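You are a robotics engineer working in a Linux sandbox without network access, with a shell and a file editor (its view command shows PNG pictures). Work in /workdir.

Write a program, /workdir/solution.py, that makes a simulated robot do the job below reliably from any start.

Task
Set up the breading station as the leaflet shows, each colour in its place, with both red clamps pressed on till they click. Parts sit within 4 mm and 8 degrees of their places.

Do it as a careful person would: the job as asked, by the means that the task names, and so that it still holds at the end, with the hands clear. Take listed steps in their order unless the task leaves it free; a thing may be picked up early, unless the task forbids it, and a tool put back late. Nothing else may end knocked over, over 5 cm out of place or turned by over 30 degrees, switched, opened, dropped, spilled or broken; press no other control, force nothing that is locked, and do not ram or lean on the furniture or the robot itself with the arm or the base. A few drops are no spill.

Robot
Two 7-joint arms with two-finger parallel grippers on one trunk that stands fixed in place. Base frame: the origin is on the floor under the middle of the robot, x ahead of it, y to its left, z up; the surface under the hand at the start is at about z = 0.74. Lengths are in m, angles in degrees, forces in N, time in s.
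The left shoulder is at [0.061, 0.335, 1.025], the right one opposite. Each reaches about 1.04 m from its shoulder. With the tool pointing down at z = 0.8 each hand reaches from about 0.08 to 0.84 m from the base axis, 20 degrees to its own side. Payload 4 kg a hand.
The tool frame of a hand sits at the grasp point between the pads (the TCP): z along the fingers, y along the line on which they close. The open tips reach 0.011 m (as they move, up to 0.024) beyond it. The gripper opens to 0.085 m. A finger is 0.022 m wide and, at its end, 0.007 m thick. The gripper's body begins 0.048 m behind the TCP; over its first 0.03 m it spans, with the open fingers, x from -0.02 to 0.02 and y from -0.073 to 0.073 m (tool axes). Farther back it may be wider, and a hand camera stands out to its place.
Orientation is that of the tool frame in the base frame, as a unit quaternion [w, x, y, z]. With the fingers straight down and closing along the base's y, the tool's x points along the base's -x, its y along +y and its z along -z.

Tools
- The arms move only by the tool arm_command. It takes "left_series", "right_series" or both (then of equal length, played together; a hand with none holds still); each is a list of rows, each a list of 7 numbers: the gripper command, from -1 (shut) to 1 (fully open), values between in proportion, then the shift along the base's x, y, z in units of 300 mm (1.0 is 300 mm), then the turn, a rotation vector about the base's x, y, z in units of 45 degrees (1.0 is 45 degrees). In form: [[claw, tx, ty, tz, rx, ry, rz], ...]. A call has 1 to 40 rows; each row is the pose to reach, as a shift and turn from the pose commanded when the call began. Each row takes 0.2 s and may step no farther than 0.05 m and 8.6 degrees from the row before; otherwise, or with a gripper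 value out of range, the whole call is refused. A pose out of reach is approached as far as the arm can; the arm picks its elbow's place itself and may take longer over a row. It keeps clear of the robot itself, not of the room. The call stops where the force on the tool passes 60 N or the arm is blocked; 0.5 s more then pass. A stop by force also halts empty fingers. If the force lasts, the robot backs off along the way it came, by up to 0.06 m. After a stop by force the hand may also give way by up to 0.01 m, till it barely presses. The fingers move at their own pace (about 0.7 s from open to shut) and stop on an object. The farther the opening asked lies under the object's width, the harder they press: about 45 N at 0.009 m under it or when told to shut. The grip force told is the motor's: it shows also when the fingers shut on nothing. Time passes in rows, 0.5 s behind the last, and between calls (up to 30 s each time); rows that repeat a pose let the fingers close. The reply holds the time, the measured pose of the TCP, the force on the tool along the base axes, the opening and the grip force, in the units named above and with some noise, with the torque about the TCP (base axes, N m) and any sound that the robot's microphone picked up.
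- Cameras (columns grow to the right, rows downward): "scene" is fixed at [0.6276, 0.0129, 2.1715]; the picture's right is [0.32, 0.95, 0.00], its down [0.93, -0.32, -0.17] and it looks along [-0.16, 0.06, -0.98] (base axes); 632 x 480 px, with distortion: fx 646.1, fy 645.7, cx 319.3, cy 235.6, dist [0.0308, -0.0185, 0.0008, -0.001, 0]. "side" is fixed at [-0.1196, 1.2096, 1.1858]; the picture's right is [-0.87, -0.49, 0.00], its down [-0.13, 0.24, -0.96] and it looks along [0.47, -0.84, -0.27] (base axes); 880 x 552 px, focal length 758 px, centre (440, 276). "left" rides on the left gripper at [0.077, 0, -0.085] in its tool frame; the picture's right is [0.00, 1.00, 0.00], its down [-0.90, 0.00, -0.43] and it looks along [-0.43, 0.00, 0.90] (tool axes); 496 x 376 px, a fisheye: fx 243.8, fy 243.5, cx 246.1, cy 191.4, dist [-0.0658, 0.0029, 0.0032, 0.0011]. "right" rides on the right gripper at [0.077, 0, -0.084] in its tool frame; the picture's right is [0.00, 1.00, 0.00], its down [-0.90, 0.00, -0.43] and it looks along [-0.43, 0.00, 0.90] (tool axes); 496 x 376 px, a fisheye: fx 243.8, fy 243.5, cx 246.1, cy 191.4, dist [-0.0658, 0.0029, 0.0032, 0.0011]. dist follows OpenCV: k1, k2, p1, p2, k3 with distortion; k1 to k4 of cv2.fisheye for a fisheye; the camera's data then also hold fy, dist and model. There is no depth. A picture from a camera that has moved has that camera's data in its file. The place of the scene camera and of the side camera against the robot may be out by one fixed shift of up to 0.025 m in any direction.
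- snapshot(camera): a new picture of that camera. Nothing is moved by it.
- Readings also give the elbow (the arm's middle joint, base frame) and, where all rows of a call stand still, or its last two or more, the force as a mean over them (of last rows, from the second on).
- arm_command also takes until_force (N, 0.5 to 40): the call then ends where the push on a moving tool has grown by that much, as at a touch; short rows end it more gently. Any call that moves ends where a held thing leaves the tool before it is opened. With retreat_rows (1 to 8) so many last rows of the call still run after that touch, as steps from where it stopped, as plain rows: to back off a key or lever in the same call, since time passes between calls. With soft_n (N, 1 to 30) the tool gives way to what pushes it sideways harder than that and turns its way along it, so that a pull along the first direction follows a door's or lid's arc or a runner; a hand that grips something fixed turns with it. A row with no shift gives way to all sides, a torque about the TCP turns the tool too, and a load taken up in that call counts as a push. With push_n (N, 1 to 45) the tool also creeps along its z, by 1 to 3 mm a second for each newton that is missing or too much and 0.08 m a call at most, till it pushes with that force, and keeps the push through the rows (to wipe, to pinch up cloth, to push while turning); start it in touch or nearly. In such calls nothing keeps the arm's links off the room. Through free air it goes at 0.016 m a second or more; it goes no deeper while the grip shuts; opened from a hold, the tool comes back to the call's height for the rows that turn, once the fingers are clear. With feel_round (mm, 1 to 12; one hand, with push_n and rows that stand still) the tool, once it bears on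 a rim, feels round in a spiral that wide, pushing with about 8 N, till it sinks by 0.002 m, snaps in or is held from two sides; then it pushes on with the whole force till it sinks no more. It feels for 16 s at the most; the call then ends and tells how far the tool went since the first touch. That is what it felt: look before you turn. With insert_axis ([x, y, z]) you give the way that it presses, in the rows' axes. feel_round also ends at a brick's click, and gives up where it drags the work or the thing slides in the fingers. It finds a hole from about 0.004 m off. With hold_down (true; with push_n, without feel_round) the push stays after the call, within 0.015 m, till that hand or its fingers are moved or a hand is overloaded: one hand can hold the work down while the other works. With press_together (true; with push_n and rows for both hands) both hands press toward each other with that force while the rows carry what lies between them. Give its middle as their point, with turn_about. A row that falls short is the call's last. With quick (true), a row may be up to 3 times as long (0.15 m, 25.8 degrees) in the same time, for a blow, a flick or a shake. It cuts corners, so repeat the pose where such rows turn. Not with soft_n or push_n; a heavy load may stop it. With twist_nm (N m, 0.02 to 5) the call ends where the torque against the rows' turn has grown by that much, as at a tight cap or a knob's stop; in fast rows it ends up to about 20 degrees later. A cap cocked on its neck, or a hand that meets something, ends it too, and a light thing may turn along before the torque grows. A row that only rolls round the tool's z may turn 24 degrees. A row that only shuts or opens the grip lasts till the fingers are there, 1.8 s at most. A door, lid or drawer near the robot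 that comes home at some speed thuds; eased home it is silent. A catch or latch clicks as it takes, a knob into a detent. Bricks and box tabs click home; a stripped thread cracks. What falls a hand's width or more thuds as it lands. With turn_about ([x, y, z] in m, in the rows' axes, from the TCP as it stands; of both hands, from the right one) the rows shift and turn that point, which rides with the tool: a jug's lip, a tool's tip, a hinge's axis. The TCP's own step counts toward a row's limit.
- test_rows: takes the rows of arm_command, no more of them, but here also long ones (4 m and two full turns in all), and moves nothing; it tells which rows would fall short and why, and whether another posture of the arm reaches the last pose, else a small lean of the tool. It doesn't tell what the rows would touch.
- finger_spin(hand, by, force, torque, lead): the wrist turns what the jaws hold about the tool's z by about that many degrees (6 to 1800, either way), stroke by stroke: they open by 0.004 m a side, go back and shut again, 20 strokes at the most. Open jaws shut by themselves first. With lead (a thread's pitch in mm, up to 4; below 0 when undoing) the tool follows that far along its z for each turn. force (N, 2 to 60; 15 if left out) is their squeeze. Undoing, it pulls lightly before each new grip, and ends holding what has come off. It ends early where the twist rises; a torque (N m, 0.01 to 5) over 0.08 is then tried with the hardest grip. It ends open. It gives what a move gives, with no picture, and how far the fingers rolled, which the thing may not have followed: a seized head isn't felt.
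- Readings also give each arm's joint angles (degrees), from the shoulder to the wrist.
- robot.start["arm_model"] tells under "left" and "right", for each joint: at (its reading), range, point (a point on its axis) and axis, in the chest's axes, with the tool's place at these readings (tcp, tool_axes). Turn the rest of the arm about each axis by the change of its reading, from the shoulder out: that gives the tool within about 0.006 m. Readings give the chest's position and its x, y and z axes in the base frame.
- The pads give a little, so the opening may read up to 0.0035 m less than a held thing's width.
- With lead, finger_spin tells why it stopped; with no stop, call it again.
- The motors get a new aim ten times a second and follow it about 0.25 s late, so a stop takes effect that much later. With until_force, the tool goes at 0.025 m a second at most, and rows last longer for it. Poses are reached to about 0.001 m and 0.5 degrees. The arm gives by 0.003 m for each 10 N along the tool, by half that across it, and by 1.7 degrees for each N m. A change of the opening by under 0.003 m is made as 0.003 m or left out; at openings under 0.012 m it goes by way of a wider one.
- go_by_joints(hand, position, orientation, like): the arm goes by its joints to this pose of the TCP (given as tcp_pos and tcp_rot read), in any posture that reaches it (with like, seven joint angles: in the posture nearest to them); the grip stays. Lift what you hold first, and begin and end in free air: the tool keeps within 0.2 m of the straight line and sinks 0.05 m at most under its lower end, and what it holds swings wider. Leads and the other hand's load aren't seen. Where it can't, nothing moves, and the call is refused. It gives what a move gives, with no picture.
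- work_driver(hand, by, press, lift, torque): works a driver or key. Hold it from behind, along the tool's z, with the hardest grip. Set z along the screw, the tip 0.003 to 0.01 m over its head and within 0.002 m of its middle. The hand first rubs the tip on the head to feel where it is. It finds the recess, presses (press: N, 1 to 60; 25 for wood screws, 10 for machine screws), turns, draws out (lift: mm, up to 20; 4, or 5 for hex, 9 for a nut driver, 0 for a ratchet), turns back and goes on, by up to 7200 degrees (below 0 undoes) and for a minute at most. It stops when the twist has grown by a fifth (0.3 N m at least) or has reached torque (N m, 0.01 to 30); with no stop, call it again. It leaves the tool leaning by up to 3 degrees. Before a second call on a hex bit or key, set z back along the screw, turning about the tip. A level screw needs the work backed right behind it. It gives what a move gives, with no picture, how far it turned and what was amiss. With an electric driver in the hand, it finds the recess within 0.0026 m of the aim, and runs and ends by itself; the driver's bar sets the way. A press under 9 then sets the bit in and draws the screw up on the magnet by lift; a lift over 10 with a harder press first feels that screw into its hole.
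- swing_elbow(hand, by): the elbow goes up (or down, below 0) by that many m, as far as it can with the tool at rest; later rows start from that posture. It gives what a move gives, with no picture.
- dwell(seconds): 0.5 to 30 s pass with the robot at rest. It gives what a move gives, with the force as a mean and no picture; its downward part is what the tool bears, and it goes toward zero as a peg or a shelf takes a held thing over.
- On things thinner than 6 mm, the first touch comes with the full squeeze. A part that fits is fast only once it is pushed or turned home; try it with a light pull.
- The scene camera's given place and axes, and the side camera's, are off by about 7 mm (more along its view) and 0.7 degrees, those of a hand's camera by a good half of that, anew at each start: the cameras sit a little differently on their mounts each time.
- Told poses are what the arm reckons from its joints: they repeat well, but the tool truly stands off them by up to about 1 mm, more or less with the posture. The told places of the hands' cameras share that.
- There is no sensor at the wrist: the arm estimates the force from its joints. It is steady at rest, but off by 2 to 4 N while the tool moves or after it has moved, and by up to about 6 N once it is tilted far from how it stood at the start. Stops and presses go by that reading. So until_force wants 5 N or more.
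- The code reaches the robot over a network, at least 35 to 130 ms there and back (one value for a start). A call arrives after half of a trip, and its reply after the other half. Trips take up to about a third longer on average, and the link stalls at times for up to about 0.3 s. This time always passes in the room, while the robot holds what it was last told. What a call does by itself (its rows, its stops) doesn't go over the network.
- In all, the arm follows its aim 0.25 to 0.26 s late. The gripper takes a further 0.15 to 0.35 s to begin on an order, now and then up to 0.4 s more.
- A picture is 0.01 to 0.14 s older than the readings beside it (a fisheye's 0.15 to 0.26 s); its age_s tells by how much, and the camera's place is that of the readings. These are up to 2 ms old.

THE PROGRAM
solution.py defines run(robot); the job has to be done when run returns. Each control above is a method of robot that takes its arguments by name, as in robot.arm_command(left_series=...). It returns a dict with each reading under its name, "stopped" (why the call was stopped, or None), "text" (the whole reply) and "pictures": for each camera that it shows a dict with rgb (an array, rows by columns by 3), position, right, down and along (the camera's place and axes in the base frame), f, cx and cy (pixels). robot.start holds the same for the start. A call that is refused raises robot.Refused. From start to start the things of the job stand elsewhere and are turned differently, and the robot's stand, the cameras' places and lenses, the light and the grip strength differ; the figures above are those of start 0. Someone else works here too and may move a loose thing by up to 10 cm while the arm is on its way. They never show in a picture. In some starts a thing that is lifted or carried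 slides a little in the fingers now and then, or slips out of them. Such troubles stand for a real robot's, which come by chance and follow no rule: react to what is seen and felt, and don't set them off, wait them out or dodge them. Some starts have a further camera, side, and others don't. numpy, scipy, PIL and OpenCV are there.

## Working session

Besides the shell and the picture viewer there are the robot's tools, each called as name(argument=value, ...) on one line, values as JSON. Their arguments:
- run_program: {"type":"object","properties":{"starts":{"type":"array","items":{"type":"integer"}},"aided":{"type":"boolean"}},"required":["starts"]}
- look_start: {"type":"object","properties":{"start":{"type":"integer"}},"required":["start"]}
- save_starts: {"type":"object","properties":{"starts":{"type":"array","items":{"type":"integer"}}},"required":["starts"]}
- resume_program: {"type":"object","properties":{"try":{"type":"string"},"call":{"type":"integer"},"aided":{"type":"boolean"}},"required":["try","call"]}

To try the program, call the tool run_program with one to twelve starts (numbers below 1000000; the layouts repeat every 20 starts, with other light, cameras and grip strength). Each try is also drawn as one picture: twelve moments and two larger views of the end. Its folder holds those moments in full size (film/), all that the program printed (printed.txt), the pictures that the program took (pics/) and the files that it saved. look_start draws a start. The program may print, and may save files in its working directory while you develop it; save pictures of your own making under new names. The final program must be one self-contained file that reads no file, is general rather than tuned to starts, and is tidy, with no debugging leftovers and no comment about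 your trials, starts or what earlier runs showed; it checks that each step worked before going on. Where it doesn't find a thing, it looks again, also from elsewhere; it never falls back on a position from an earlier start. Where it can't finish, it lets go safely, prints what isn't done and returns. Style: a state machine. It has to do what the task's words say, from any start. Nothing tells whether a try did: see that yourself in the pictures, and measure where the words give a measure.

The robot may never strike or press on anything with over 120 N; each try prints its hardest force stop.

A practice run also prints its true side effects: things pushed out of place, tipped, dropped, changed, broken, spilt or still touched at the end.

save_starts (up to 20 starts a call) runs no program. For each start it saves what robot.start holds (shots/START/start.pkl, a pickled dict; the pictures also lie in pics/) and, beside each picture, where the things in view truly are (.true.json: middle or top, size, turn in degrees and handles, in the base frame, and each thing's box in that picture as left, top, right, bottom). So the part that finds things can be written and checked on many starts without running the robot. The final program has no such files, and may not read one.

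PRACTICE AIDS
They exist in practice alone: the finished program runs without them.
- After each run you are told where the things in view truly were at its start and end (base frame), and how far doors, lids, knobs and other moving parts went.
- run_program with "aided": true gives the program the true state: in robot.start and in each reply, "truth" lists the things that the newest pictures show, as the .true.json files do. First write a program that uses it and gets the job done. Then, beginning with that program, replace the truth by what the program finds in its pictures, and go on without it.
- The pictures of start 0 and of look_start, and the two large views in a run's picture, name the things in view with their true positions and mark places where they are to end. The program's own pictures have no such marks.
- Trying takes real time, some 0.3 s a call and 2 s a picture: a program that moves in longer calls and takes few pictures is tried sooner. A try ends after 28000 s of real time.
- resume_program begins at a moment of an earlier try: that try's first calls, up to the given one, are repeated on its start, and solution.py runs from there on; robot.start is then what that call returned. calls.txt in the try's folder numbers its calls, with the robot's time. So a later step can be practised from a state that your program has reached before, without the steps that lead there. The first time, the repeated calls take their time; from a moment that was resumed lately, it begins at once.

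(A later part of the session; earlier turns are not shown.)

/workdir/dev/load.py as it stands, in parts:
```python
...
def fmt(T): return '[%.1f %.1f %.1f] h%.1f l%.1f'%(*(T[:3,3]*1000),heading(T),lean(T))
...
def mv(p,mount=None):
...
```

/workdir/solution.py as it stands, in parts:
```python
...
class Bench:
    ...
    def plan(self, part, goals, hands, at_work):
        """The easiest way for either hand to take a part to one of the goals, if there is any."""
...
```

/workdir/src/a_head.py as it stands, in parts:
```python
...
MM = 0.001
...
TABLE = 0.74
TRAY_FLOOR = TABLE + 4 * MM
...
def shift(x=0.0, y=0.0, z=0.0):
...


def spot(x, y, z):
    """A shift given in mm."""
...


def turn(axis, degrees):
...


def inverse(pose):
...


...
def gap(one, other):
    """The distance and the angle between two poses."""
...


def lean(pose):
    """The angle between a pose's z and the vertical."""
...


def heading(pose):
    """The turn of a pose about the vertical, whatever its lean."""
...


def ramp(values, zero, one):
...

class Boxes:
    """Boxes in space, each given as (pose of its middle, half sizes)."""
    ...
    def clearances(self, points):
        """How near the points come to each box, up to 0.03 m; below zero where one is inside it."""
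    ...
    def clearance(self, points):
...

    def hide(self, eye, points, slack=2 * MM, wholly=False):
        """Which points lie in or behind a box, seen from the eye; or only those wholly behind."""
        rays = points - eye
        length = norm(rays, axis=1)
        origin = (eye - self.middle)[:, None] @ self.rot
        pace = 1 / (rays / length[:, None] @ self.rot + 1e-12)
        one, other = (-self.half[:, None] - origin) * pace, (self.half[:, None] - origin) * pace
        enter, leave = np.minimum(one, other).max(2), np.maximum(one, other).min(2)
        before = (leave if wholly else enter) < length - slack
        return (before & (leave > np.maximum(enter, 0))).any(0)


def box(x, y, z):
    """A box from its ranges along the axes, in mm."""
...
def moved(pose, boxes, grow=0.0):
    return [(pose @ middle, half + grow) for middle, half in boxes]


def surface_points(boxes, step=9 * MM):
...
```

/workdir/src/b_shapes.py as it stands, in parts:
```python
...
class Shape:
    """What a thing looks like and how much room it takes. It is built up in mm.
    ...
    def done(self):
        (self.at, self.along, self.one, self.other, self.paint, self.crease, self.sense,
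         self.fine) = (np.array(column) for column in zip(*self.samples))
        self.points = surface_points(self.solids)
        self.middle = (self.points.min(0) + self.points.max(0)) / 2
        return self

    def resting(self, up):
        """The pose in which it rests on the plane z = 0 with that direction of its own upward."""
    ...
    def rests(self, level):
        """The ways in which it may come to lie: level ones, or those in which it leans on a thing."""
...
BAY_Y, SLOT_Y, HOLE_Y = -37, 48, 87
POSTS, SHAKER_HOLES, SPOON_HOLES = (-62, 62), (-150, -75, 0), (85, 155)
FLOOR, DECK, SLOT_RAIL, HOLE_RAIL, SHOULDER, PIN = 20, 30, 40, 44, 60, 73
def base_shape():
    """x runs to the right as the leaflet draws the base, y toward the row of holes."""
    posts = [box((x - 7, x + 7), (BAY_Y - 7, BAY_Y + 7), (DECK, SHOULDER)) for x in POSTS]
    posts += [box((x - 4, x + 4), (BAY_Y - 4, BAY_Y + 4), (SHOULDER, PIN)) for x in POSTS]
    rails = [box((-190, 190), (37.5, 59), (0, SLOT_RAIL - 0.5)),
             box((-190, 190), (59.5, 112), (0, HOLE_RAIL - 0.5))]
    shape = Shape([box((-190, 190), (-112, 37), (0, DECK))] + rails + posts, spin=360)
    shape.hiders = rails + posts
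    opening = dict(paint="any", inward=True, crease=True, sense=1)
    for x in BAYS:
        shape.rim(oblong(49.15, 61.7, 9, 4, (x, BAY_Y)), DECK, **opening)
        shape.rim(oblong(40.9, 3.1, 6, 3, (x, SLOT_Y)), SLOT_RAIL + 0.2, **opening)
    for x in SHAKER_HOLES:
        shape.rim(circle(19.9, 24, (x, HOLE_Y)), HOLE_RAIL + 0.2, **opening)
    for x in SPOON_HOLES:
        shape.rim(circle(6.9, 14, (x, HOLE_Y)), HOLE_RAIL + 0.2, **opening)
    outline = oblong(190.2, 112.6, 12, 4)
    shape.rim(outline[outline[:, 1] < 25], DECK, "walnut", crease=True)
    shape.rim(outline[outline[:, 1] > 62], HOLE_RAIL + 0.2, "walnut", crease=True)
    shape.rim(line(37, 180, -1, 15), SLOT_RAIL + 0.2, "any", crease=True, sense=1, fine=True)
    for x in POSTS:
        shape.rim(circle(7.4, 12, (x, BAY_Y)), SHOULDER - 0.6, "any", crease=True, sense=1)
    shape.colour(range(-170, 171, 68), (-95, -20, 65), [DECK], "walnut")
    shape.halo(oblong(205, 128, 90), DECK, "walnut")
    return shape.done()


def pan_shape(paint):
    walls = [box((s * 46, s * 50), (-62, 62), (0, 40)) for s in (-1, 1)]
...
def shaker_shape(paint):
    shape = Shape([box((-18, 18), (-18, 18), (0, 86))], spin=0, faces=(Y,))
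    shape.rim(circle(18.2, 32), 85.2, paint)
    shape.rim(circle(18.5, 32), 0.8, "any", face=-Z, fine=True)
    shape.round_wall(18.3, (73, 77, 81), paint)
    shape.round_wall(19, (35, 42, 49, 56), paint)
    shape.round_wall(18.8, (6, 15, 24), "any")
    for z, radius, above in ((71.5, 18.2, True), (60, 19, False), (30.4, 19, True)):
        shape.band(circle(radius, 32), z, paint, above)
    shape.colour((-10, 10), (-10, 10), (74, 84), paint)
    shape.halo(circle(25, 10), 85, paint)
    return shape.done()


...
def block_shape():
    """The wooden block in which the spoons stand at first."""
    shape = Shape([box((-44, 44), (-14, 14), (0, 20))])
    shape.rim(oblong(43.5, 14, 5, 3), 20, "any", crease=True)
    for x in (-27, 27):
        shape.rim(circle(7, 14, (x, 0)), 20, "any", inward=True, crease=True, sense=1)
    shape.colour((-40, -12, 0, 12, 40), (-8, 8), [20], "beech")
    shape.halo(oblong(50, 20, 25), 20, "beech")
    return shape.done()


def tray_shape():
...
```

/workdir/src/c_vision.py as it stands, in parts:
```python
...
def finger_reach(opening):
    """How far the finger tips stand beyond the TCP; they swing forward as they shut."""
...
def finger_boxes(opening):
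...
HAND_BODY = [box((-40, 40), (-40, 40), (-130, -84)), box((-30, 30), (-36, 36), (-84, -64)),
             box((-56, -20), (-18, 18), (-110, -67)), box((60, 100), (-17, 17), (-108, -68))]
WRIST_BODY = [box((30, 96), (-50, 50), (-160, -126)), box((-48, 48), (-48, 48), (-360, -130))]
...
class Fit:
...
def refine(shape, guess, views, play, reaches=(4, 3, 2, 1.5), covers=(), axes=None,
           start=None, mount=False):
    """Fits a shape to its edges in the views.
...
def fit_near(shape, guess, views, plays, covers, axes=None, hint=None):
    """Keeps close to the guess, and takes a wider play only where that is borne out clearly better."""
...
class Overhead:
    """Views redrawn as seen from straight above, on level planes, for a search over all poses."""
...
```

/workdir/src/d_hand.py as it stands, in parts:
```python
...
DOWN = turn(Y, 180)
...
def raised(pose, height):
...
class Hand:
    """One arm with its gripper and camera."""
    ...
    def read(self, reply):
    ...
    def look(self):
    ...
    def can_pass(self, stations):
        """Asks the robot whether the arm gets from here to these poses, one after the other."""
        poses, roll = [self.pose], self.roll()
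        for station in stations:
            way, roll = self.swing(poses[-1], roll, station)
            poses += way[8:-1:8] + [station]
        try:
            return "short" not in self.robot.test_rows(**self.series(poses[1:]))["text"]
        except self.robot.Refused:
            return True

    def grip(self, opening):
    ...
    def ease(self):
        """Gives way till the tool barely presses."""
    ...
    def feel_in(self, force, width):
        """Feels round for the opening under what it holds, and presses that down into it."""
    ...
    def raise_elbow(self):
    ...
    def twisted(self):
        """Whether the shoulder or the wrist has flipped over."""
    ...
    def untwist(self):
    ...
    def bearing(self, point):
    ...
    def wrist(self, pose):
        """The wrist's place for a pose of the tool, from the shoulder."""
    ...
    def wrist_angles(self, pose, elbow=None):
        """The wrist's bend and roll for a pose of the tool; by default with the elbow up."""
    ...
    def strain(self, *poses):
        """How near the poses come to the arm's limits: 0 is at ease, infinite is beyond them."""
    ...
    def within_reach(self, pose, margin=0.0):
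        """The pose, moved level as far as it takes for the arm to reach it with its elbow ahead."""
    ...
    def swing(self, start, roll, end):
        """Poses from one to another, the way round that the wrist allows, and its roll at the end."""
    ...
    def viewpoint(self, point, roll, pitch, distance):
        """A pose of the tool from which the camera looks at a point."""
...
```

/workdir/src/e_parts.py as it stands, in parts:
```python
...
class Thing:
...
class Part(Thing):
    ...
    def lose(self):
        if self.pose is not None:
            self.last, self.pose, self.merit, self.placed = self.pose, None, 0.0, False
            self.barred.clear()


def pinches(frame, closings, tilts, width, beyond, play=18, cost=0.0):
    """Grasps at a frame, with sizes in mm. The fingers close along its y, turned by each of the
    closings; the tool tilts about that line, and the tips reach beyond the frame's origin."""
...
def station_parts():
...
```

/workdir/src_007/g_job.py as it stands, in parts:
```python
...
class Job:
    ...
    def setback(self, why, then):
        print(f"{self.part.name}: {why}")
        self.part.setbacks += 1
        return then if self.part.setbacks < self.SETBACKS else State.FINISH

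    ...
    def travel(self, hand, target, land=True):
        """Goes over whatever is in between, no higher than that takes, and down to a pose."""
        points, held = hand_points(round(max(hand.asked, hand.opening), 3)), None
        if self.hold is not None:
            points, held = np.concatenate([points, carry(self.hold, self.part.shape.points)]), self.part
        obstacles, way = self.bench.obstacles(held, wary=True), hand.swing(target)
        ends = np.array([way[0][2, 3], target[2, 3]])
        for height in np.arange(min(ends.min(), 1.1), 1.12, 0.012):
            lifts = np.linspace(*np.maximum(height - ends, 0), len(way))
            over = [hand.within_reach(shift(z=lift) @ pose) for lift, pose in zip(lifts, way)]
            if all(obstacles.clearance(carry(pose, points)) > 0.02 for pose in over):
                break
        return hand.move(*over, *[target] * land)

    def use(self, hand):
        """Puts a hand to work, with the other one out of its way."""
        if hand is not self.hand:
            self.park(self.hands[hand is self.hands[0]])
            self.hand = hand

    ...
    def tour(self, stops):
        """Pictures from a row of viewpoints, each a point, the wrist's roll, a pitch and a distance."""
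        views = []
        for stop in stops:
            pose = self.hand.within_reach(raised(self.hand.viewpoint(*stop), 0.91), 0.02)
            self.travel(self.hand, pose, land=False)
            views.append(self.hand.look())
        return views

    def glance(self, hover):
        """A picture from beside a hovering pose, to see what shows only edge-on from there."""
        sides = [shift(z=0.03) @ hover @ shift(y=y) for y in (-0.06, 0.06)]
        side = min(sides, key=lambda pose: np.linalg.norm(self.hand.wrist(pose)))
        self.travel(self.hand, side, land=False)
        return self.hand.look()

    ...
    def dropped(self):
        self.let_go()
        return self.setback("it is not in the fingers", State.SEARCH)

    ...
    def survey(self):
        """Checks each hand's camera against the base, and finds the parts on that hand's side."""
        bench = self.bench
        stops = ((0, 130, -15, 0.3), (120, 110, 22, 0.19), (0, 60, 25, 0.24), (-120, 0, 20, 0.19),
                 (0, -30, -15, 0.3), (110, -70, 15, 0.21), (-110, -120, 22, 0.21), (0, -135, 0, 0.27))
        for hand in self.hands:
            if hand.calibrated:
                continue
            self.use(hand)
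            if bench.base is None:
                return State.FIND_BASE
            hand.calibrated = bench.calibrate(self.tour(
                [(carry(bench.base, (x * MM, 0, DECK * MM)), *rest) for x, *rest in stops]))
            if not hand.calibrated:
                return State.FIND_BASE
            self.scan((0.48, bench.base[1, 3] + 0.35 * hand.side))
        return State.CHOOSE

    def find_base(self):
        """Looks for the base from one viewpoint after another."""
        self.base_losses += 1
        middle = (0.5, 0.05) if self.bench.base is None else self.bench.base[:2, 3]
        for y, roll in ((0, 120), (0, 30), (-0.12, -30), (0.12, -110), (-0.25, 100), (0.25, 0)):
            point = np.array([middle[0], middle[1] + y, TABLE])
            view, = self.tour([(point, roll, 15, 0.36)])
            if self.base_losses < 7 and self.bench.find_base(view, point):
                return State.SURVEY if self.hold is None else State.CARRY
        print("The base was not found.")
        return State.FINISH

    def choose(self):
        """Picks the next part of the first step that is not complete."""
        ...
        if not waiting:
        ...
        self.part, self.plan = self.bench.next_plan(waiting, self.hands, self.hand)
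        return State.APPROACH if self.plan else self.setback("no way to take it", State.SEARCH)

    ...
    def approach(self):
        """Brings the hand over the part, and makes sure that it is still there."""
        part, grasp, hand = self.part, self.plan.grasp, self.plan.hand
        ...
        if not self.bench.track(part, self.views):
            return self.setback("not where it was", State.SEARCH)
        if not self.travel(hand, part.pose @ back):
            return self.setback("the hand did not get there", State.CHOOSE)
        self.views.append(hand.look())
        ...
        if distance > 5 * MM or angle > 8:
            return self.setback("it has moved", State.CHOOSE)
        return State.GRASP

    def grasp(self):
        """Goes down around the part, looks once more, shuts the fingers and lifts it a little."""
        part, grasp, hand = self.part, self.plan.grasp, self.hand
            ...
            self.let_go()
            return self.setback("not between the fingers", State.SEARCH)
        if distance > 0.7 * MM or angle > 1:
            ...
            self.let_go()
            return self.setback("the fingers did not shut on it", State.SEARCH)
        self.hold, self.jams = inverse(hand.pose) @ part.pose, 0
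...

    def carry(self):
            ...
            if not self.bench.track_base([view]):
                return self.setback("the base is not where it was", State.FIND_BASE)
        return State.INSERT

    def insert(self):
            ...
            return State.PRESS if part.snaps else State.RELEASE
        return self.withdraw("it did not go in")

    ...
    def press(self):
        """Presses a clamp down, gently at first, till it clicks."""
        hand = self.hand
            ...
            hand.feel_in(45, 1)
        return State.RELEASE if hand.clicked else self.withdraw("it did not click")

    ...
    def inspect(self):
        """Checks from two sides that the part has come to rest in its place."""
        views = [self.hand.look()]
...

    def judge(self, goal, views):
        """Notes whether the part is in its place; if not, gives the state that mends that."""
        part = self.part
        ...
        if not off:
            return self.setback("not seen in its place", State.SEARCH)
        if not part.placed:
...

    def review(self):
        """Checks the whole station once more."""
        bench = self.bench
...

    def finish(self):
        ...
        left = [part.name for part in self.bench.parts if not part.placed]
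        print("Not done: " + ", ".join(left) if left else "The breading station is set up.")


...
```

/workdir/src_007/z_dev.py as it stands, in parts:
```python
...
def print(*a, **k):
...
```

```bash
cd /workdir && python - <<'E'
p='src/a_head.py'; s=open(p).read()
s=s.replace('''    def hide(self''','''    def contain(self, points):
        local = (points - self.middle[:, None]) @ self.rot
        return (abs(local) < self.half[:, None]).all(2).any(0)

    def hide(self''')
s=s.replace('''    return [(pose @ middle, half + grow) for middle, half in boxes]''','''    return [(pose @ middle, np.maximum(half + grow, 1e-5)) for middle, half in boxes]''')
open(p,'w').write(s)
p='src/b_shapes.py'; s=open(p).read()
s=s.replace('''        self.middle = (self.points''','''        self.core = surface_points(moved(np.eye(4), self.solids, -2 * MM), 5 * MM)
        self.middle = (self.points''')
s=s.replace('''    shape = Shape([box((-18, 18), (-18, 18), (0, 86))], spin=0, faces=(Y,))''','''    shape = Shape([box((-18.5, 18.5), (-12, 12), (0, 86)), box((-12, 12), (-18.5, 18.5), (0, 86))],
                  spin=0, faces=(Y,))''')
s+='''

BASE, BLOCK, TRAY = base_shape(), block_shape(), tray_shape()
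'''
s=s.replace('return shape.done()\n\nBASE','return shape.done()\n\n\nBASE')
open(p,'w').write(s)
p='src/d_hand.py'; s=open(p).read()
s=s.replace('''            poses += way[8:-1:8] + [station]''','''            poses += [self.within_reach(pose) for pose in way[8:-1:8]] + [station]''')
open(p,'w').write(s)
p='src/e_parts.py'; s=open(p).read()
s=s.replace('''            self.barred.clear()
''','''            self.barred.clear()

    def bar(self, hand, grasp):
        self.barred |= {(hand, other) for other in self.grasps if gap(other.pose, grasp.pose)[1] < 22}
''')
open(p,'w').write(s)
E
cat > src/f_bench.py <<'E'
# ----------------------------------------------------------------------- what is known of the bench

GOOD_FIT, FOUND_FIT, SURE_FIT = 0.55, 0.68, 0.82    # to confirm a pose, take a new one, look no more
FLOORS = (3, 14, 24, 33, 44, 60)                    # heights in mm on which a part may come to lie
NEAR, STRAIGHT = 3.3 * MM, 6.5                      # how well a part has to sit in its place


def standing(pose, within=10):
    return abs(pose[2, 3] - TRAY_FLOOR) < 3 * MM and lean(pose) < within


def levelled(shape, pose, floor):
    """The pose set upright on a floor, with the shape's middle where it was."""
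    middle = carry(pose, shape.middle)
    return shift(*middle[:2], floor) @ turn(Z, heading(pose)) @ shift(*-shape.middle[:2])


def variations(shape, pose):
    """Poses round a fitted one, from which a better fit may be reached."""
    pivot = shift(z=shape.middle[2])
    turns = [turn(Z, angle) @ turn(X, -3) for angle in range(0, 360, 30) if shape.spin == 360]
    if not standing(pose):
        turns += [turn(axis, angle) for axis in (X, Y, Z) for angle in (-14, 14)]
    return [pose @ pivot @ change @ inverse(pivot) for change in turns]


@dataclass
class Goal:
    holder: Thing       # what the part is to stand in or on
    place: np.ndarray   # in the holder's frame
    mouth: float        # how far above that place it enters its opening; 0 if there is none
    detour: float = 0.0     # what it costs that this is only a stop on the way

    @property
    def pose(self):
        return self.holder.pose @ self.place


class Bench:
    def __init__(self):
        self.table = Thing("table", None, np.eye(4))
        self.base, self.block = Thing("base", BASE), Thing("spoon block", BLOCK)
        self.trays = []
        self.parts = station_parts()

    # The room that things take

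    def loose(self):
        return [part for part in self.parts if not part.placed]

    def part_solids(self, without=None):
        return [solid for part in self.parts if part is not without for solid in part.solids()]

    def solids(self, without=None):
        stands = [solid for part in self.parts for solid in part.stand]
        return self.base.solids() + self.block.solids() + stands + self.part_solids(without)

    def leaflet(self):
        """The room behind the base, where the leaflet leans."""
        x, y = self.base.pose[:2, 3]
        return moved(shift(x + 0.2, y, TABLE) @ turn(Y, 20), [box((0, 200), (-220, 220), (0, 320))])

    def obstacles(self, without=None, wary=False):
        """All that is known. Trays not found may be anywhere, and so may parts if it is wary."""
        unknown = 0 if len(self.trays) == 2 else 12
        if wary and any(part.pose is None for part in self.parts):
            unknown = 135
        room = moved(shift(z=TABLE), [box((150, 1200), (-1200, 1200), (-50, unknown))])
        if self.base.pose is not None:
            room += self.solids(without) + self.leaflet()
        return Boxes(room + [solid for tray in self.trays for solid in tray.solids()])

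    def neighbours(self, part, distance):
        body = Boxes(moved(part.pose, part.shape.solids, distance))
        return [other for other in self.parts if other is not part and other.pose is not None
                and body.contain(carry(other.pose, other.shape.points)).any()]

    # The base and the other holders

    def find_base(self, view, middle):
        """Looks for the base, with the parts that it carries, and tells whether it is there."""
        def covers(pose):
            return [solid for part in self.parts for solid in moved(
                pose @ inverse(self.base.pose) if part.placed else np.eye(4), part.solids())]

        guesses = Overhead([view], middle, 0.36).search(BASE, np.eye(4), TABLE, 4)
        fit = max((refine(BASE, pose, [view], (20, 20, 8, 1, 1, 5), (8, 6, 4, 3, 2), covers(pose))
                   for _, pose in guesses), key=lambda fit: fit.support)
        found = fit.support > FOUND_FIT and fit.count > 100
        if found:
            self.move(self.base, levelled(BASE, fit.pose, TABLE))
        return found

    def calibrate(self, views):
        """Fits the camera's mount and the base together, and tells whether that worked."""
        fit = refine(BASE, self.base.pose, views, (10, 10, 2, 0.1, 0.1, 3),
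                     (12, 9, 6, 4, 3, 2, 1.5, 1.5, 1.5), self.part_solids(), mount=True)
        if fit.support > 0.75:
            self.move(self.base, fit.pose)
        else:
            views[0].mount[:] = np.eye(4)
        return fit.support > 0.75

    def move(self, holder, pose):
        for part in self.parts:
            if part.placed and holder is self.base:
                part.pose = pose @ inverse(holder.pose) @ part.pose
        holder.pose = pose

    def track_holder(self, holder, views):
        """Follows the base or the block by new views, and tells whether they leave it in no doubt."""
        fit = refine(holder.shape, holder.pose, views, (4, 4, 0.2, 0.05, 0.05, 1), (5, 3, 2, 1.5),
                     self.part_solids())
        if fit.support > GOOD_FIT and fit.count > 40:
            self.move(holder, fit.pose)
        return fit.support > GOOD_FIT or fit.count < 25

    def find_holder(self, shape, floor, overhead):
        return max((refine(shape, pose, overhead.views, (10, 10, 0.3, 0.2, 0.2, 3), (6, 4, 3, 2),
                           self.base.solids() + self.part_solids())
                    for _, pose in overhead.search(shape, np.eye(4), floor, 4)),
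                   key=lambda fit: fit.merit)

    # Finding the parts

    def areas(self, part):
        """The middles of the areas in which to look for a part, the likeliest first."""
        base = self.base.pose[:2, 3]
        hints = [part.last] + [other.pose for other in self.loose() if other.step == part.step]
        hint = next((pose[:2, 3] for pose in hints if pose is not None), base)
        beside = [(0.48, base[1] + y) for y in (0.35, -0.35)]
        if len(self.trays) == 2:
            beside = [tray.pose[:2, 3] for tray in self.trays]
        around = [hint + 0.17 * np.array(way) for way in ((-1, 0), (0, 1), (0, -1), (1, 0))]
        areas = [hint, *sorted([base, *beside], key=lambda middle: norm(middle - hint)), *around]
        return np.clip(areas, (0.33, -0.62), (0.66, 0.62))

    def identify(self, overhead):
        """Brings what is known of the standing things in an area up to date."""
        views = overhead.views
        for part in self.loose():
            if part.pose is not None:
                fit = refine(part.shape, part.pose, views, (2, 2, 1, 1, 1, 3), covers=self.solids(part))
                if fit.count > 25 * len(views) and fit.merit < 0.4:
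                    part.lose()
        guesses = {part: overhead.search(part.shape, np.eye(4), TRAY_FLOOR, 40)
                   for part in self.loose() if part.merit < SURE_FIT}
        for part in 2 * list(guesses):
            if part.merit < SURE_FIT:
                self.try_poses(part, guesses[part], views, 6, (10, 10, 3, 3, 3, 20), (4, 3, 2, 1.5))
        tray = self.find_holder(TRAY, TABLE, overhead)
        if tray.merit > 0.6:
            self.trays = [other for other in self.trays if gap(other.pose, tray.pose)[0] > 0.22]
            self.trays.append(Thing("tray", TRAY, tray.pose))
        block = self.find_holder(BLOCK, TRAY_FLOOR, overhead)
        if block.merit > FOUND_FIT:
            self.block.pose = block.pose

    def hunt(self, part, overhead):
        """Looks for a part that may lie in any way and on anything."""
        for level in (True, False):
            if part.merit < SURE_FIT:
                guesses = [guess for rest in part.shape.rests(level) for floor in FLOORS
                           for guess in overhead.search(part.shape, rest, TABLE + floor * MM, 3)]
                guesses.sort(key=lambda guess: -guess[0])
                self.try_poses(part, guesses, overhead.views, 20, (10, 10, 10, 15, 15, 20),
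                               (7, 5, 4, 3, 2, 1.5))

    def try_poses(self, part, guesses, views, count, play, reaches):
        """Fits the first of the guesses that have room, and takes the best if it is good enough."""
        shape, covers = part.shape, self.solids(part)
        others, ground = Boxes(self.part_solids(part) + self.leaflet()), self.obstacles(part)

        def overlap(pose):
            return others.contain(carry(pose, shape.core)).mean()

        def best(poses, reaches):
            fits = [refine(shape, pose, views, play, reaches,
                           covers + moved(pose, part.rack) * bool(standing(pose))) for pose in poses]
            return max((fit for fit in fits if overlap(fit.pose) < 0.02
                        and ground.clearance(carry(fit.pose, shape.points)) < 6 * MM),
                       key=lambda fit: fit.merit, default=Fit(np.eye(4), 0, 0))

        fit = best(itertools.islice((pose for _, pose in guesses if overlap(pose) < 0.15), count), reaches)
        while fit.merit > 0.2:
            other = best(variations(shape, fit.pose), (10, 7, 5, 3, 2, 1.5))
            if other.merit < fit.merit + 0.01:
                break
            fit = other
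        if fit.merit > max(FOUND_FIT, part.merit):
            part.pose, part.merit = fit.pose, fit.merit
            if standing(fit.pose):
                part.stand = moved(fit.pose, part.rack)

    def track(self, part, views):
        """Follows a part at rest, and tells whether the views and the newest of them bear it out."""
        shape, covers = part.shape, self.solids(part)
        guess, plays = part.pose, ((3, 3, 2, 3, 3, 5), (6, 6, 6, 10, 10, 15))
        if standing(guess, within=2):
            guess = levelled(shape, guess, TRAY_FLOOR)
            plays = (3, 3, 0.4, 0.7, 0.7, 5), (6, 6, 3, 3, 3, 15)
        fit = fit_near(shape, guess, views, plays, covers)
        newest = refine(shape, fit.pose, views[-1:], [0.5] * 6, (2,), covers)
        if fit.merit < GOOD_FIT or newest.count > 15 and newest.support < 0.5:
            return False
        part.pose = fit.pose
        return True

    def find_at(self, part, pose, views):
        """Looks for a part where it was put, and tells whether it is about there."""
        fit = fit_near(part.shape, pose, views, ((1, 1, 0.5, 1, 1, 2), (5, 5, 5, 4, 4, 8)),
                       self.solids(part))
        found = fit.support > GOOD_FIT and fit.colour > 0.2
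        if found:
            part.pose = fit.pose
        return found

    # The parts' places

    def seats(self, part):
        """The places in the base that are open to a part; parts that are alike share theirs."""
        return [Goal(self.base, twin.seat @ turn(Z, angle), part.mouth)
                for twin in self.loose() if twin.shape is part.shape
                for angle in range(0, 360, part.shape.spin or 90)]

    def check_seat(self, part):
        """Notes whether a part sits in an open place of its kind, and if so makes that its own."""
        part.placed = False
        middle = shift(*part.shape.middle)
        for goal in self.seats(part):
            distance, angle = gap(part.pose @ middle, goal.pose @ middle)
            if (distance < NEAR and (angle if part.shape.spin else lean(part.pose)) < STRAIGHT
                    and part.snapped == part.snaps):
                owner = min(self.parts, key=lambda other: gap(other.seat, goal.place)[0])
                owner.seat, part.seat, part.placed = part.seat, goal.place, True
                break
        return part.placed

    def stops(self, part, due):
        """Places where a part can be set down: out of the way, or to be taken with a better grasp."""
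        goals, shape = [], part.shape
        if shape.spin == 360:
            holes = [(self.base, part.seat, part.mouth)] * due
            if self.block.pose is not None:
                holes += [(self.block, spot(x, 0, 0), 20 * MM) for x in BLOCK_HOLES]
            goals += [Goal(holder, place @ turn(Z, angle), mouth, 2.5)
                      for holder, place, mouth in holes for angle in range(0, 360, 15)
                      if gap(holder.pose @ place, part.pose)[0] > 0.02]
        others = Boxes(self.solids(part))
        for tray, x, y, angle, up in itertools.product(
                self.trays, range(-135, 136, 30), range(-60, 61, 30), range(0, 360, 45),
                (Y, -Y) if part.rack else (Z,)):
            goal = Goal(tray, spot(x, y, 4) @ turn(Z, angle) @ shape.resting(up), 0, 6 if part.rack else 3)
            on_tray = (abs(carry(goal.place, shape.points)[:, :2]) < (0.168, 0.103)).all()
            handy = -0.8 < goal.pose[0, 2] < 0.1
            if on_tray and handy and gap(goal.pose, part.pose)[0] > 0.06:
                room = others.clearance(carry(goal.pose, shape.points))
                if room > 10 * MM:
                    goal.detour += ramp(room, 0.03, 0.01)
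                    goals.append(goal)
        return goals
E
cat > src/g_plan.py <<'E'
# ------------------------------------------------------------------------------------- planning

HOVER = 0.07    # how far back from a grasp the hand stops to look


@functools.lru_cache
def hand_points(opening):
    return np.concatenate([surface_points(finger_boxes(opening) + HAND_BODY),
                           surface_points(WRIST_BODY, 0.02)])


def effort(hand, tool):
    """How awkward it is for a hand to take or leave a part at this pose of the tool."""
    if lean(tool @ DOWN) > 92:
        return np.inf
    return (lean(tool @ DOWN) / 40) ** 2 + hand.strain(tool, shift(z=0.07) @ tool, tool @ shift(z=-HOVER))


def crowding(obstacles, tool, grasp):
    """How tight it is for a hand that comes to a pose along its axis and leaves it upward."""
    open_, shut = hand_points(grasp.opening), hand_points(grasp.width)
    stations = [(tool @ shift(z=-back), open_) for back in (0, 0.02, 0.04, HOVER)]
    stations += [(shift(z=up) @ tool, shut) for up in (0, 0.025, 0.05)]
    stations += [(shift(z=0.03) @ tool @ shift(z=-HOVER), open_)]
    least = np.inf
    for pose, points in stations:
        least = np.minimum(least, obstacles.clearances(carry(pose, points)))
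        if least.min() < 0.8 * MM:
            return np.inf
    return 1.5 * norm(ramp(least, 8 * MM, 1 * MM) ** 2)


@dataclass
class Plan:
    part: Part
    hand: Hand
    grasp: Grasp
    goal: Goal


class Planner:
    """Keeps the cheapest of the plans that it has been asked to consider."""

    def __init__(self, bench, hands, at_work):
        self.bench, self.hands, self.at_work = bench, hands, at_work
        self.best, self.cost = None, np.inf

    def next_plan(self, due):
        """A plan for one of the parts that are due, or else for one that is in their way."""
        bench = self.bench
        touching = {part: bench.neighbours(part, 4 * MM) for part in due}
        due = [part for part in due
               if not any(other.placed and other.step > part.step for other in touching[part])]
        loads = {part: [other for other in touching[part] if not (other.placed or standing(other.pose))]
                 for part in due}
        choices = ([part for part in due if not loads[part]], sum(loads.values(), []), due,
                   [other for part in due for other in bench.neighbours(part, 0.04) if not other.placed])
        for parts in choices:
            for part in dict.fromkeys(parts):
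                if part in due:
                    self.consider(part, bench.seats(part))
            for part in dict.fromkeys(parts):
                if self.cost > 4:
                    self.consider(part, bench.stops(part, part in due))
            if self.best:
                return self.best

    def consider(self, part, goals):
        """Tries all ways for either hand to take a part to one of the goals."""
        in_the_way = Boxes([solid for other in self.bench.loose() if other is not part
                            for solid in other.solids()])
        goals = [goal for goal in goals if in_the_way.clearance(carry(goal.pose, part.shape.points)) > 0]
        obstacles = self.bench.obstacles(part)
        least = min((goal.detour for goal in goals), default=np.inf)
        takes = sorted(((grasp, part.pose @ grasp.pose) for grasp in part.grasps),
                       key=lambda entry: entry[0].cost + (lean(entry[1] @ DOWN) / 40) ** 2)
        for (grasp, take), hand in itertools.product(takes, self.hands):
            cost = grasp.cost + 0.2 * (hand is not self.at_work)
            if least + cost + (lean(take @ DOWN) / 40) ** 2 >= self.cost or (hand, grasp) in part.barred:
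                continue
            cost += effort(hand, take)
            if least + cost < self.cost:
                cost += crowding(obstacles, take, grasp)
            if least + cost < self.cost:
                self.consider_goals(Plan(part, hand, grasp, None), cost, goals, obstacles)

    def consider_goals(self, plan, cost, goals, obstacles):
        hand, grasp = plan.hand, plan.grasp
        roll = hand.wrist_angles(plan.part.pose @ grasp.pose)[1]
        puts = [goal.pose @ grasp.pose for goal in goals]
        costs = [cost + goal.detour + effort(hand, put) + abs(hand.wrist_angles(put)[1] - roll) / 400
                 for goal, put in zip(goals, puts)]
        for index in np.argsort(costs)[:24]:
            if costs[index] < self.cost:
                total = costs[index] + crowding(obstacles, puts[index], grasp)
                if total < self.cost:
                    self.best, self.cost = Plan(plan.part, hand, grasp, goals[index]), total
E
git mv 2>/dev/null; mv src/g_job.py src/h_job.py
cat > src/h_job.py <<'E'
# ------------------------------------------------------------------------------ the state machine

class State(Enum):
    SURVEY = auto()
    FIND_BASE = auto()
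    CHOOSE = auto()
    SEARCH = auto()
    APPROACH = auto()
    GRASP = auto()
    CARRY = auto()
    INSERT = auto()
    PRESS = auto()
    RELEASE = auto()
    PUT_BACK = auto()
    INSPECT = auto()
    REVIEW = auto()
    FINISH = auto()


class Job:
    TOUCH = 8           # the force at which a careful move stops, in N
    SETBACKS = 14       # how many a part may have before the job is given up

    def __init__(self, robot):
        self.hands = [Hand(robot, "left"), Hand(robot, "right")]
        self.bench = Bench()
        self.hand = None        # the hand at work; the other one is parked
        self.part = None
        self.plan = None
        self.views = []         # of the part, on the way to it
        self.origin = None      # where the held part was taken from
        self.first_hold = None  # its pose in the tool's frame when the fingers shut
        self.hold = None        # and its pose in that frame now
        self.jams = 0           # how often it has missed its opening
        self.base_losses = 0

    def run(self):
        state = State.SURVEY
        while state:
            state = getattr(self, state.name.lower())()

    def setback(self, why, then):
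        print(f"{self.part.name}: {why}")
        self.part.setbacks += 1
        if self.part.setbacks < self.SETBACKS:
            return then
        if self.part.setbacks == self.SETBACKS and self.hold is not None:
            return State.PUT_BACK
        return State.FINISH

    # Moving and looking

    def travel(self, hand, target, land=True):
        """Goes over whatever is in between, no higher than that takes, and down to a pose."""
        points, held = hand_points(round(max(hand.asked, hand.opening), 3)), None
        if self.hold is None:
            hand.raise_elbow()
        else:
            points, held = np.concatenate([points, carry(self.hold, self.part.shape.points)]), self.part
        obstacles = self.bench.obstacles(held, wary=True)
        way, _ = hand.swing(hand.pose, hand.roll(), target)
        ends = np.array([way[0][2, 3], target[2, 3]])
        for height in np.arange(min(ends.min(), 1.1), 1.12, 0.012):
            lifts = np.linspace(*np.maximum(height - ends, 0), len(way))
            over = [hand.within_reach(shift(z=lift) @ pose) for lift, pose in zip(lifts, way)]
            if all(obstacles.clearance(carry(pose, points)) > 0.02 for pose in over):
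                break
        return hand.move(*over, *[target] * land)

    def use(self, hand):
        """Puts a hand to work, with the other one out of its way."""
        if hand is not self.hand:
            self.park(self.hands[hand is self.hands[0]])
        if hand.twisted():
            self.park(hand)
        self.hand = hand

    def park(self, hand):
        pose = shift(0.25, 0.72 * hand.side, 1.04)
        roll = np.clip(hand.wrist_angles(hand.pose, hand.elbow)[1], -90, 90)
        self.travel(hand, pose @ turn(Z, hand.bearing(pose[:3, 3]) + 180 - roll) @ DOWN)
        if hand.twisted():
            hand.untwist()

    def tour(self, stops):
        """Pictures from a row of viewpoints, each a point, the wrist's roll, a pitch and a distance."""
        views = []
        for stop in stops:
            pose = self.hand.within_reach(raised(self.hand.viewpoint(*stop), 0.91), 0.02)
            self.travel(self.hand, pose, land=False)
            views.append(self.hand.look())
        return views

    def tour_base(self, stops):
        """A tour whose points are given in mm in the base's frame."""
        return self.tour([(carry(self.bench.base.pose, np.array(at) * MM), *rest) for at, *rest in stops])

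    def glance(self, hover):
        """A picture from beside a hovering pose, to see what shows only edge-on from there."""
        sides = [shift(z=0.03) @ hover @ shift(y=y) for y in (-0.06, 0.06)]
        side = min(sides, key=lambda pose: abs(norm(self.hand.wrist(pose)) - 0.45))
        self.travel(self.hand, side, land=False)
        return self.hand.look()

    def scan(self, middle, turned=0):
        """Looks at an area from four sides, notes what stands there, and gives the pictures."""
        corners = ((-70, -50, 100), (-70, 50, 40), (70, 50, -40), (70, -50, -100))
        frame = shift(*middle, TRAY_FLOOR) @ turn(Z, turned)
        views = self.tour([(carry(frame, (x * MM, y * MM, 0.03)), roll, 12, 0.27) for x, y, roll in corners])
        overhead = Overhead(views, middle, 0.28)
        self.bench.identify(overhead)
        return overhead

    def see_hold(self):
        """Finds how the part sits in the fingers; gives the picture, or None if they are empty."""
        part, hand = self.part, self.hand
        part.pose = hand.pose @ self.hold
        view = hand.look()
        if hand.opening < self.plan.grasp.width / 2:
            return None
        pads = hand.pose @ shift(z=finger_reach(hand.opening) - 0.01)
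        pads = pads @ turn(Y, np.degrees(np.arctan2(-pads[2, 0], -pads[2, 2])))
        plays = (0.3, 0.5, 0.3, 0.7, 0.5, 0.7), (2, 0.3, 6, 0.7, 3, 0.7), (6, 1, 8, 3, 10, 4)
        fit = fit_near(part.shape, hand.pose @ self.first_hold, [view], plays, self.bench.solids(part),
                       pads, part.pose)
        if fit.support > 0.45:
            part.pose, self.hold = fit.pose, inverse(hand.pose) @ fit.pose
        return view

    def over_goal(self, height):
        return shift(z=height) @ self.plan.goal.pose @ inverse(self.hold)

    def let_go(self):
        hand = self.hand
        self.hold = None
        hand.grip(self.plan.grasp.opening)
        hand.move(hand.pose @ shift(z=-0.02), pace=7 * MM, settle=0)
        hand.move(hand.pose @ shift(z=0.02 - HOVER))

    def dropped(self):
        self.let_go()
        return self.setback("it is not in the fingers", State.SEARCH)

    def withdraw(self, why):
        self.jams += 1
        clear = self.over_goal(self.plan.goal.mouth + 0.01)
        self.hand.move(raised(self.hand.pose, clear[2, 3]), pace=6 * MM)
        return self.setback(why, State.CARRY if self.jams < 4 else State.PUT_BACK)

    def judge(self, pose, views):
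        """Notes whether the part is in its place; if not, gives the state that mends that."""
        if not self.bench.find_at(self.part, pose, views):
            return self.setback("not seen in its place", State.SEARCH)
        if not self.bench.check_seat(self.part):
            return self.setback("not properly in its place", State.CHOOSE)
        return None

    # The states

    def survey(self):
        """Checks each hand's camera against the base, and finds the parts on that hand's side."""
        bench = self.bench
        stops = ((0, 130, -15, 0.3), (120, 110, 22, 0.19), (0, 60, 25, 0.24), (-120, 0, 20, 0.19),
                 (0, -30, -15, 0.3), (110, -70, 15, 0.21), (-110, -120, 22, 0.21), (0, -135, 0, 0.27))
        for hand in self.hands:
            if not hand.calibrated:
                self.use(hand)
                if bench.base.pose is None:
                    return State.FIND_BASE
                hand.calibrated = bench.calibrate(self.tour_base([((x, 0, DECK), *rest) for x, *rest in stops]))
                if not hand.calibrated:
                    return State.FIND_BASE
                self.scan((0.48, bench.base.pose[1, 3] + 0.35 * hand.side))
        return State.CHOOSE

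    def find_base(self):
        """Looks for the base from one viewpoint after another."""
        self.base_losses += 1
        x, y = (0.5, 0.05) if self.bench.base.pose is None else self.bench.base.pose[:2, 3]
        for aside, roll in ((0, 120), (0, 30), (-0.12, -30), (0.12, -110), (-0.25, 100), (0.25, 0)):
            point = np.array([x, y + aside, TABLE])
            view, = self.tour([(point, roll, 15, 0.36)])
            if self.base_losses < 7 and self.bench.find_base(view, point):
                return State.SURVEY if self.hold is None else State.CARRY
        print("The base was not found.")
        return State.FINISH if self.hold is None else self.setback("nowhere to put it", State.PUT_BACK)

    def choose(self):
        """Plans the next move for the first step that is not complete."""
        waiting = self.bench.loose()
        if not waiting:
            return State.REVIEW
        if any(part.setbacks >= self.SETBACKS for part in waiting):
            return State.FINISH
        due = [part for part in waiting if part.step == waiting[0].step]
        for self.part in waiting:
            if self.part.pose is None and (self.part in due or not self.part.setbacks):
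                return State.SEARCH
        self.plan = Planner(self.bench, self.hands, self.hand).next_plan(due)
        self.part = self.plan.part if self.plan else min(due, key=lambda part: part.setbacks)
        return State.APPROACH if self.plan else self.setback("no way to take it", State.SEARCH)

    def search(self):
        """Looks for the part in one area after another."""
        part, bench = self.part, self.bench
        part.lose()
        for middle in bench.areas(part):
            self.use(self.hands[int(middle[1] < 0)])
            bench.hunt(part, self.scan(middle, turned=25 * (part.setbacks % 3 - 1)))
            if part.merit > SURE_FIT:
                break
        if part.pose is None:
            part.setbacks += 4
            return self.setback("not found", State.CHOOSE)
        bench.check_seat(part)
        return State.CHOOSE

    def approach(self):
        """Brings the hand over the part, and makes sure that it is still there."""
        part, grasp, hand = self.part, self.plan.grasp, self.plan.hand
        self.use(hand)
        planned, back = part.pose, grasp.pose @ shift(z=-HOVER)
        take, put, up = planned @ grasp.pose, self.plan.goal.pose @ grasp.pose, shift(z=0.07)
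        hand.raise_elbow()
        if not hand.can_pass([planned @ back, take, up @ take, up @ put, put]):
            part.bar(hand, grasp)
            return State.CHOOSE
        hand.asked = grasp.opening
        self.views = [self.glance(planned @ back)]
        if not self.bench.track(part, self.views):
            return self.setback("not where it was", State.SEARCH)
        if not self.travel(hand, part.pose @ back):
            part.bar(hand, grasp)
            return self.setback("the hand did not get there", State.CHOOSE)
        self.views.append(hand.look())
        if not self.bench.track(part, self.views):
            return self.setback("not where it was", State.SEARCH)
        distance, angle = gap(take, part.pose @ grasp.pose)
        if distance > 5 * MM or angle > 8:
            return self.setback("it has moved", State.CHOOSE)
        return State.GRASP

    def grasp(self):
        """Goes down around the part, looks once more, shuts the fingers and lifts it a little."""
        part, grasp, hand = self.part, self.plan.grasp, self.hand
        take = part.pose @ grasp.pose
        hand.move(take @ shift(z=-0.04), settle=1)
        hand.move(take, pace=5 * MM, until_force=self.TOUCH)
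        if not self.bench.track(part, self.views + [hand.look()]):
            self.let_go()
            return self.setback("not between the fingers", State.SEARCH)
        distance, angle = gap(hand.pose, part.pose @ grasp.pose)
        if distance > 4 * MM or angle > 6:
            part.bar(hand, grasp)
            self.let_go()
            return self.setback("the fingers did not get round it", State.CHOOSE)
        if distance > 0.7 * MM or angle > 1:
            hand.move(part.pose @ grasp.pose, until_force=self.TOUCH)
        hand.grip(0.0)
        if abs(hand.opening - grasp.width) > min(4 * MM, grasp.width * 0.7):
            self.let_go()
            return self.setback("the fingers did not shut on it", State.SEARCH)
        self.origin, self.jams, part.snapped = part.pose, 0, False
        self.first_hold = self.hold = inverse(hand.pose) @ part.pose
        hand.move(shift(z=0.03) @ hand.pose, pace=6 * MM)
        if not self.see_hold():
            return self.dropped()
        if gap(self.hold, self.first_hold)[0] > 7 * MM and not part.rack:
            return self.setback("it has slid in the fingers", State.PUT_BACK)
        return State.CARRY

    def carry(self):
        """Brings the part just over its goal, checking its hold and the holder on the way."""
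        hand, goal, bench = self.hand, self.plan.goal, self.bench
        arrived = self.travel(hand, self.over_goal(goal.mouth + 0.04))
        for closer in (True, False):
            view = self.see_hold()
            if not view:
                return self.dropped()
            if not arrived:
                self.part.bar(hand, self.plan.grasp)
                return self.setback("the hand did not get there", State.PUT_BACK)
            if goal.holder is bench.base and not bench.track_holder(goal.holder, [view]):
                return self.setback("the base is not where it was", State.FIND_BASE)
            if goal.holder is bench.block and not bench.track_holder(goal.holder, [view]):
                bench.block.pose = None
                return self.setback("the block is not where it was", State.PUT_BACK)
            if closer:
                hand.move(self.over_goal(goal.mouth + 0.02), settle=0)
                hand.move(self.over_goal(goal.mouth + 6 * MM), pace=5 * MM, until_force=self.TOUCH)
        return State.INSERT

    def insert(self):
        """Lowers the part to its goal, and makes sure that it is in its opening."""
        part, hand, goal = self.part, self.hand, self.plan.goal
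        hand.clicked = False
        hand.move(self.over_goal(goal.mouth + 3 * MM), settle=1, until_force=self.TOUCH)
        hand.move(self.over_goal(0 if goal.mouth else -1.5 * MM), pace=2.5 * MM, until_force=self.TOUCH)
        if not goal.mouth:
            return State.RELEASE
        allowed = min(0.45 * goal.mouth, 9 * MM)
        if self.jams and hand.pose[2, 3] - self.over_goal(0)[2, 3] > allowed:
            hand.feel_in(self.TOUCH, 1 + self.jams)
        if not self.see_hold():
            return self.dropped()
        *aside, above = part.pose[:3, 3] - goal.pose[:3, 3]
        if above > allowed or norm(aside) > 4 * MM or gap(part.pose, goal.pose)[1] > 6:
            return self.withdraw("it did not go in")
        return State.PRESS if part.snaps else State.RELEASE

    def press(self):
        """Presses a clamp down, gently at first, till it clicks."""
        hand = self.hand
        for force in (20, 40):
            if not hand.clicked:
                hand.move(shift(z=-0.03) @ hand.pose, pace=1.5 * MM, settle=0, until_force=force)
                hand.ease()
        if not hand.clicked:
            hand.feel_in(45, 1)
        self.part.snapped = hand.clicked
        return State.RELEASE if hand.clicked else self.withdraw("it did not click")

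    def release(self):
        """Lets the part go at its goal."""
        part, hand, goal = self.part, self.hand, self.plan.goal
        if part.bias and not goal.detour:
            hand.move(shift(*part.bias * goal.pose[:3, 1]) @ hand.pose, settle=1)
        part.pose = hand.pose @ self.hold
        self.let_go()
        if goal.holder is not self.bench.table:
            part.barred.clear()
        return self.setback("set down to be taken anew", State.CHOOSE) if goal.detour else State.INSPECT

    def put_back(self):
        """Makes the place that the held part came from its goal."""
        in_rack = self.part.rack and lean(self.origin) < 15
        self.plan.goal = Goal(self.bench.table, self.origin, self.part.mouth if in_rack else 0, 1)
        self.jams = 0
        return State.CARRY

    def inspect(self):
        """Checks from two sides that the part has come to rest in its place."""
        views = [self.hand.look()]
        views.append(self.glance(self.hand.pose))
        self.bench.track_holder(self.bench.base, views)
        return self.judge(self.plan.goal.pose, views) or State.CHOOSE

    def review(self):
        """Checks the whole station once more."""
        bench = self.bench
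        self.use(self.hand)
        stops = ((110, 40, 15), (0, 100, 20), (-110, 0, 15), (0, -100, 20))
        views = self.tour_base([((x, 20, SHOULDER), roll, pitch, 0.26) for x, roll, pitch in stops])
        bench.track_holder(bench.base, views)
        for self.part in bench.parts:
            state = self.judge(bench.base.pose @ self.part.seat, views)
            if state:
                return state
        return State.FINISH

    def finish(self):
        """Sets down whatever is still held, takes the hands away and reports."""
        if self.hold is not None:
            self.hand.move(shift(z=-0.3) @ self.hand.pose, pace=5 * MM, until_force=self.TOUCH)
            self.let_go()
        for hand in self.hands:
            self.park(hand)
        left = [part.name for part in self.bench.loose()]
        print("Not done: " + ", ".join(left) if left else "The breading station is set up.")


def run(robot):
    Job(robot).run()
E
python - <<'E'
p='/workdir/src/b_shapes.py'; s=open(p).read()
s=s.replace("POSTS, SHAKER_HOLES, SPOON_HOLES = (-62, 62), (-150, -75, 0), (85, 155)","POSTS, SHAKER_HOLES, SPOON_HOLES, BLOCK_HOLES = (-62, 62), (-150, -75, 0), (85, 155), (-27, 27)")
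s=s.replace("for x in (-27, 27):","for x in BLOCK_HOLES:")
open(p,'w').write(s)
E
cat > dev/t20.py <<'E'
from load import *
class R: start=pickle.load(open('../shots/1/start.pkl','rb'))
def survey(run):
    V=views(run);b=Bench();b.base.pose=V[21]['base'];t=time.time()
    for idx,s in ((range(9,13),1),(range(21,25),-1)):
        vs=[mv(V[i]) for i in idx];o=Overhead(vs,(.48,b.base.pose[1,3]+.35*s),.28);b.identify(o)
    print(run,'%.0fs'%(time.time()-t),'missing',[p.name for p in b.parts if p.pose is None],'weak',[(p.name,round(p.merit,2)) for p in b.parts if 0<p.merit<.82],'trays',len(b.trays),'block',b.block.pose is not None and fmt(b.block.pose),flush=True)
    return b,o,V
if __name__=='__main__':
  for run in sys.argv[1:]:
    b,o,V=survey('007_start'+run)
    pickle.dump(([(p.pose,p.merit,p.stand) for p in b.parts],b.base.pose,b.block.pose,[t.pose for t in b.trays]),open('state%s.pkl'%run,'wb'))
E
cd dev && (python t20.py 200 202 203 204 205 206 > /tmp/a.txt 2>&1 & python t20.py 207 213 214 218 219 > /tmp/b.txt 2>&1; wait); cat /tmp/a.txt /tmp/b.txt
```

```text
007_start200 21s missing [] weak [('blue pan', np.float64(0.79)), ('purple shaker', np.float64(0.79)), ('orange spoon', np.float64(0.82))] trays 2 block [434.5 -292.6 744.1] h89.8 l0.0
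007_start202 20s missing [] weak [('blue pan', np.float64(0.81)), ('yellow sign', np.float64(0.81)), ('blue shaker', np.float64(0.78))] trays 2 block [484.1 -392.9 744.1] h89.9 l0.0
007_start203 15s missing [] weak [('white sign', np.float64(0.81)), ('yellow sign', np.float64(0.74))] trays 2 block [477.9 -282.7 744.1] h90.1 l0.0
007_start204 15s missing [] weak [('blue pan', np.float64(0.8)), ('orange spoon', np.float64(0.78))] trays 2 block [383.7 -396.6 744.1] h92.7 l0.0
007_start205 18s missing ['blue pan', 'white sign'] weak [('yellow sign', np.float64(0.8)), ('blue shaker', np.float64(0.74)), ('black shaker', np.float64(0.72)), ('purple shaker', np.float64(0.75))] trays 2 block [384.0 -394.0 744.3] h90.1 l0.0
007_start206 23s missing [] weak [('blue pan', np.float64(0.81)), ('purple shaker', np.float64(0.81)), ('orange spoon', np.float64(0.8))] trays 2 block [434.6 -442.8 744.3] h89.9 l0.0
007_start207 18s missing [] weak [('blue pan', np.float64(0.74)), ('blue shaker', np.float64(0.74)), ('green spoon', np.float64(0.82))] trays 2 block [485.9 -342.2 744.1] h90.1 l0.0
007_start213 19s missing ['orange spoon'] weak [('black shaker', np.float64(0.7))] trays 2 block [385.4 -242.6 744.3] h90.3 l0.0
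007_start214 20s missing [] weak [('white pan', np.float64(0.81)), ('blue pan', np.float64(0.8)), ('blue shaker', np.float64(0.77)), ('orange spoon', np.float64(0.81))] trays 2 block [535.4 -442.6 744.2] h90.3 l0.0
007_start218 17s missing [] weak [('orange spoon', np.float64(0.8))] trays 2 block [535.8 -290.9 744.3] h90.6 l0.0
007_start219 18s missing [] weak [('blue pan', np.float64(0.71)), ('blue shaker', np.float64(0.8)), ('purple shaker', np.float64(0.75)), ('green spoon', np.float64(0.79))] trays 2 block [383.3 -442.8 744.4] h90.2 l0.0
```

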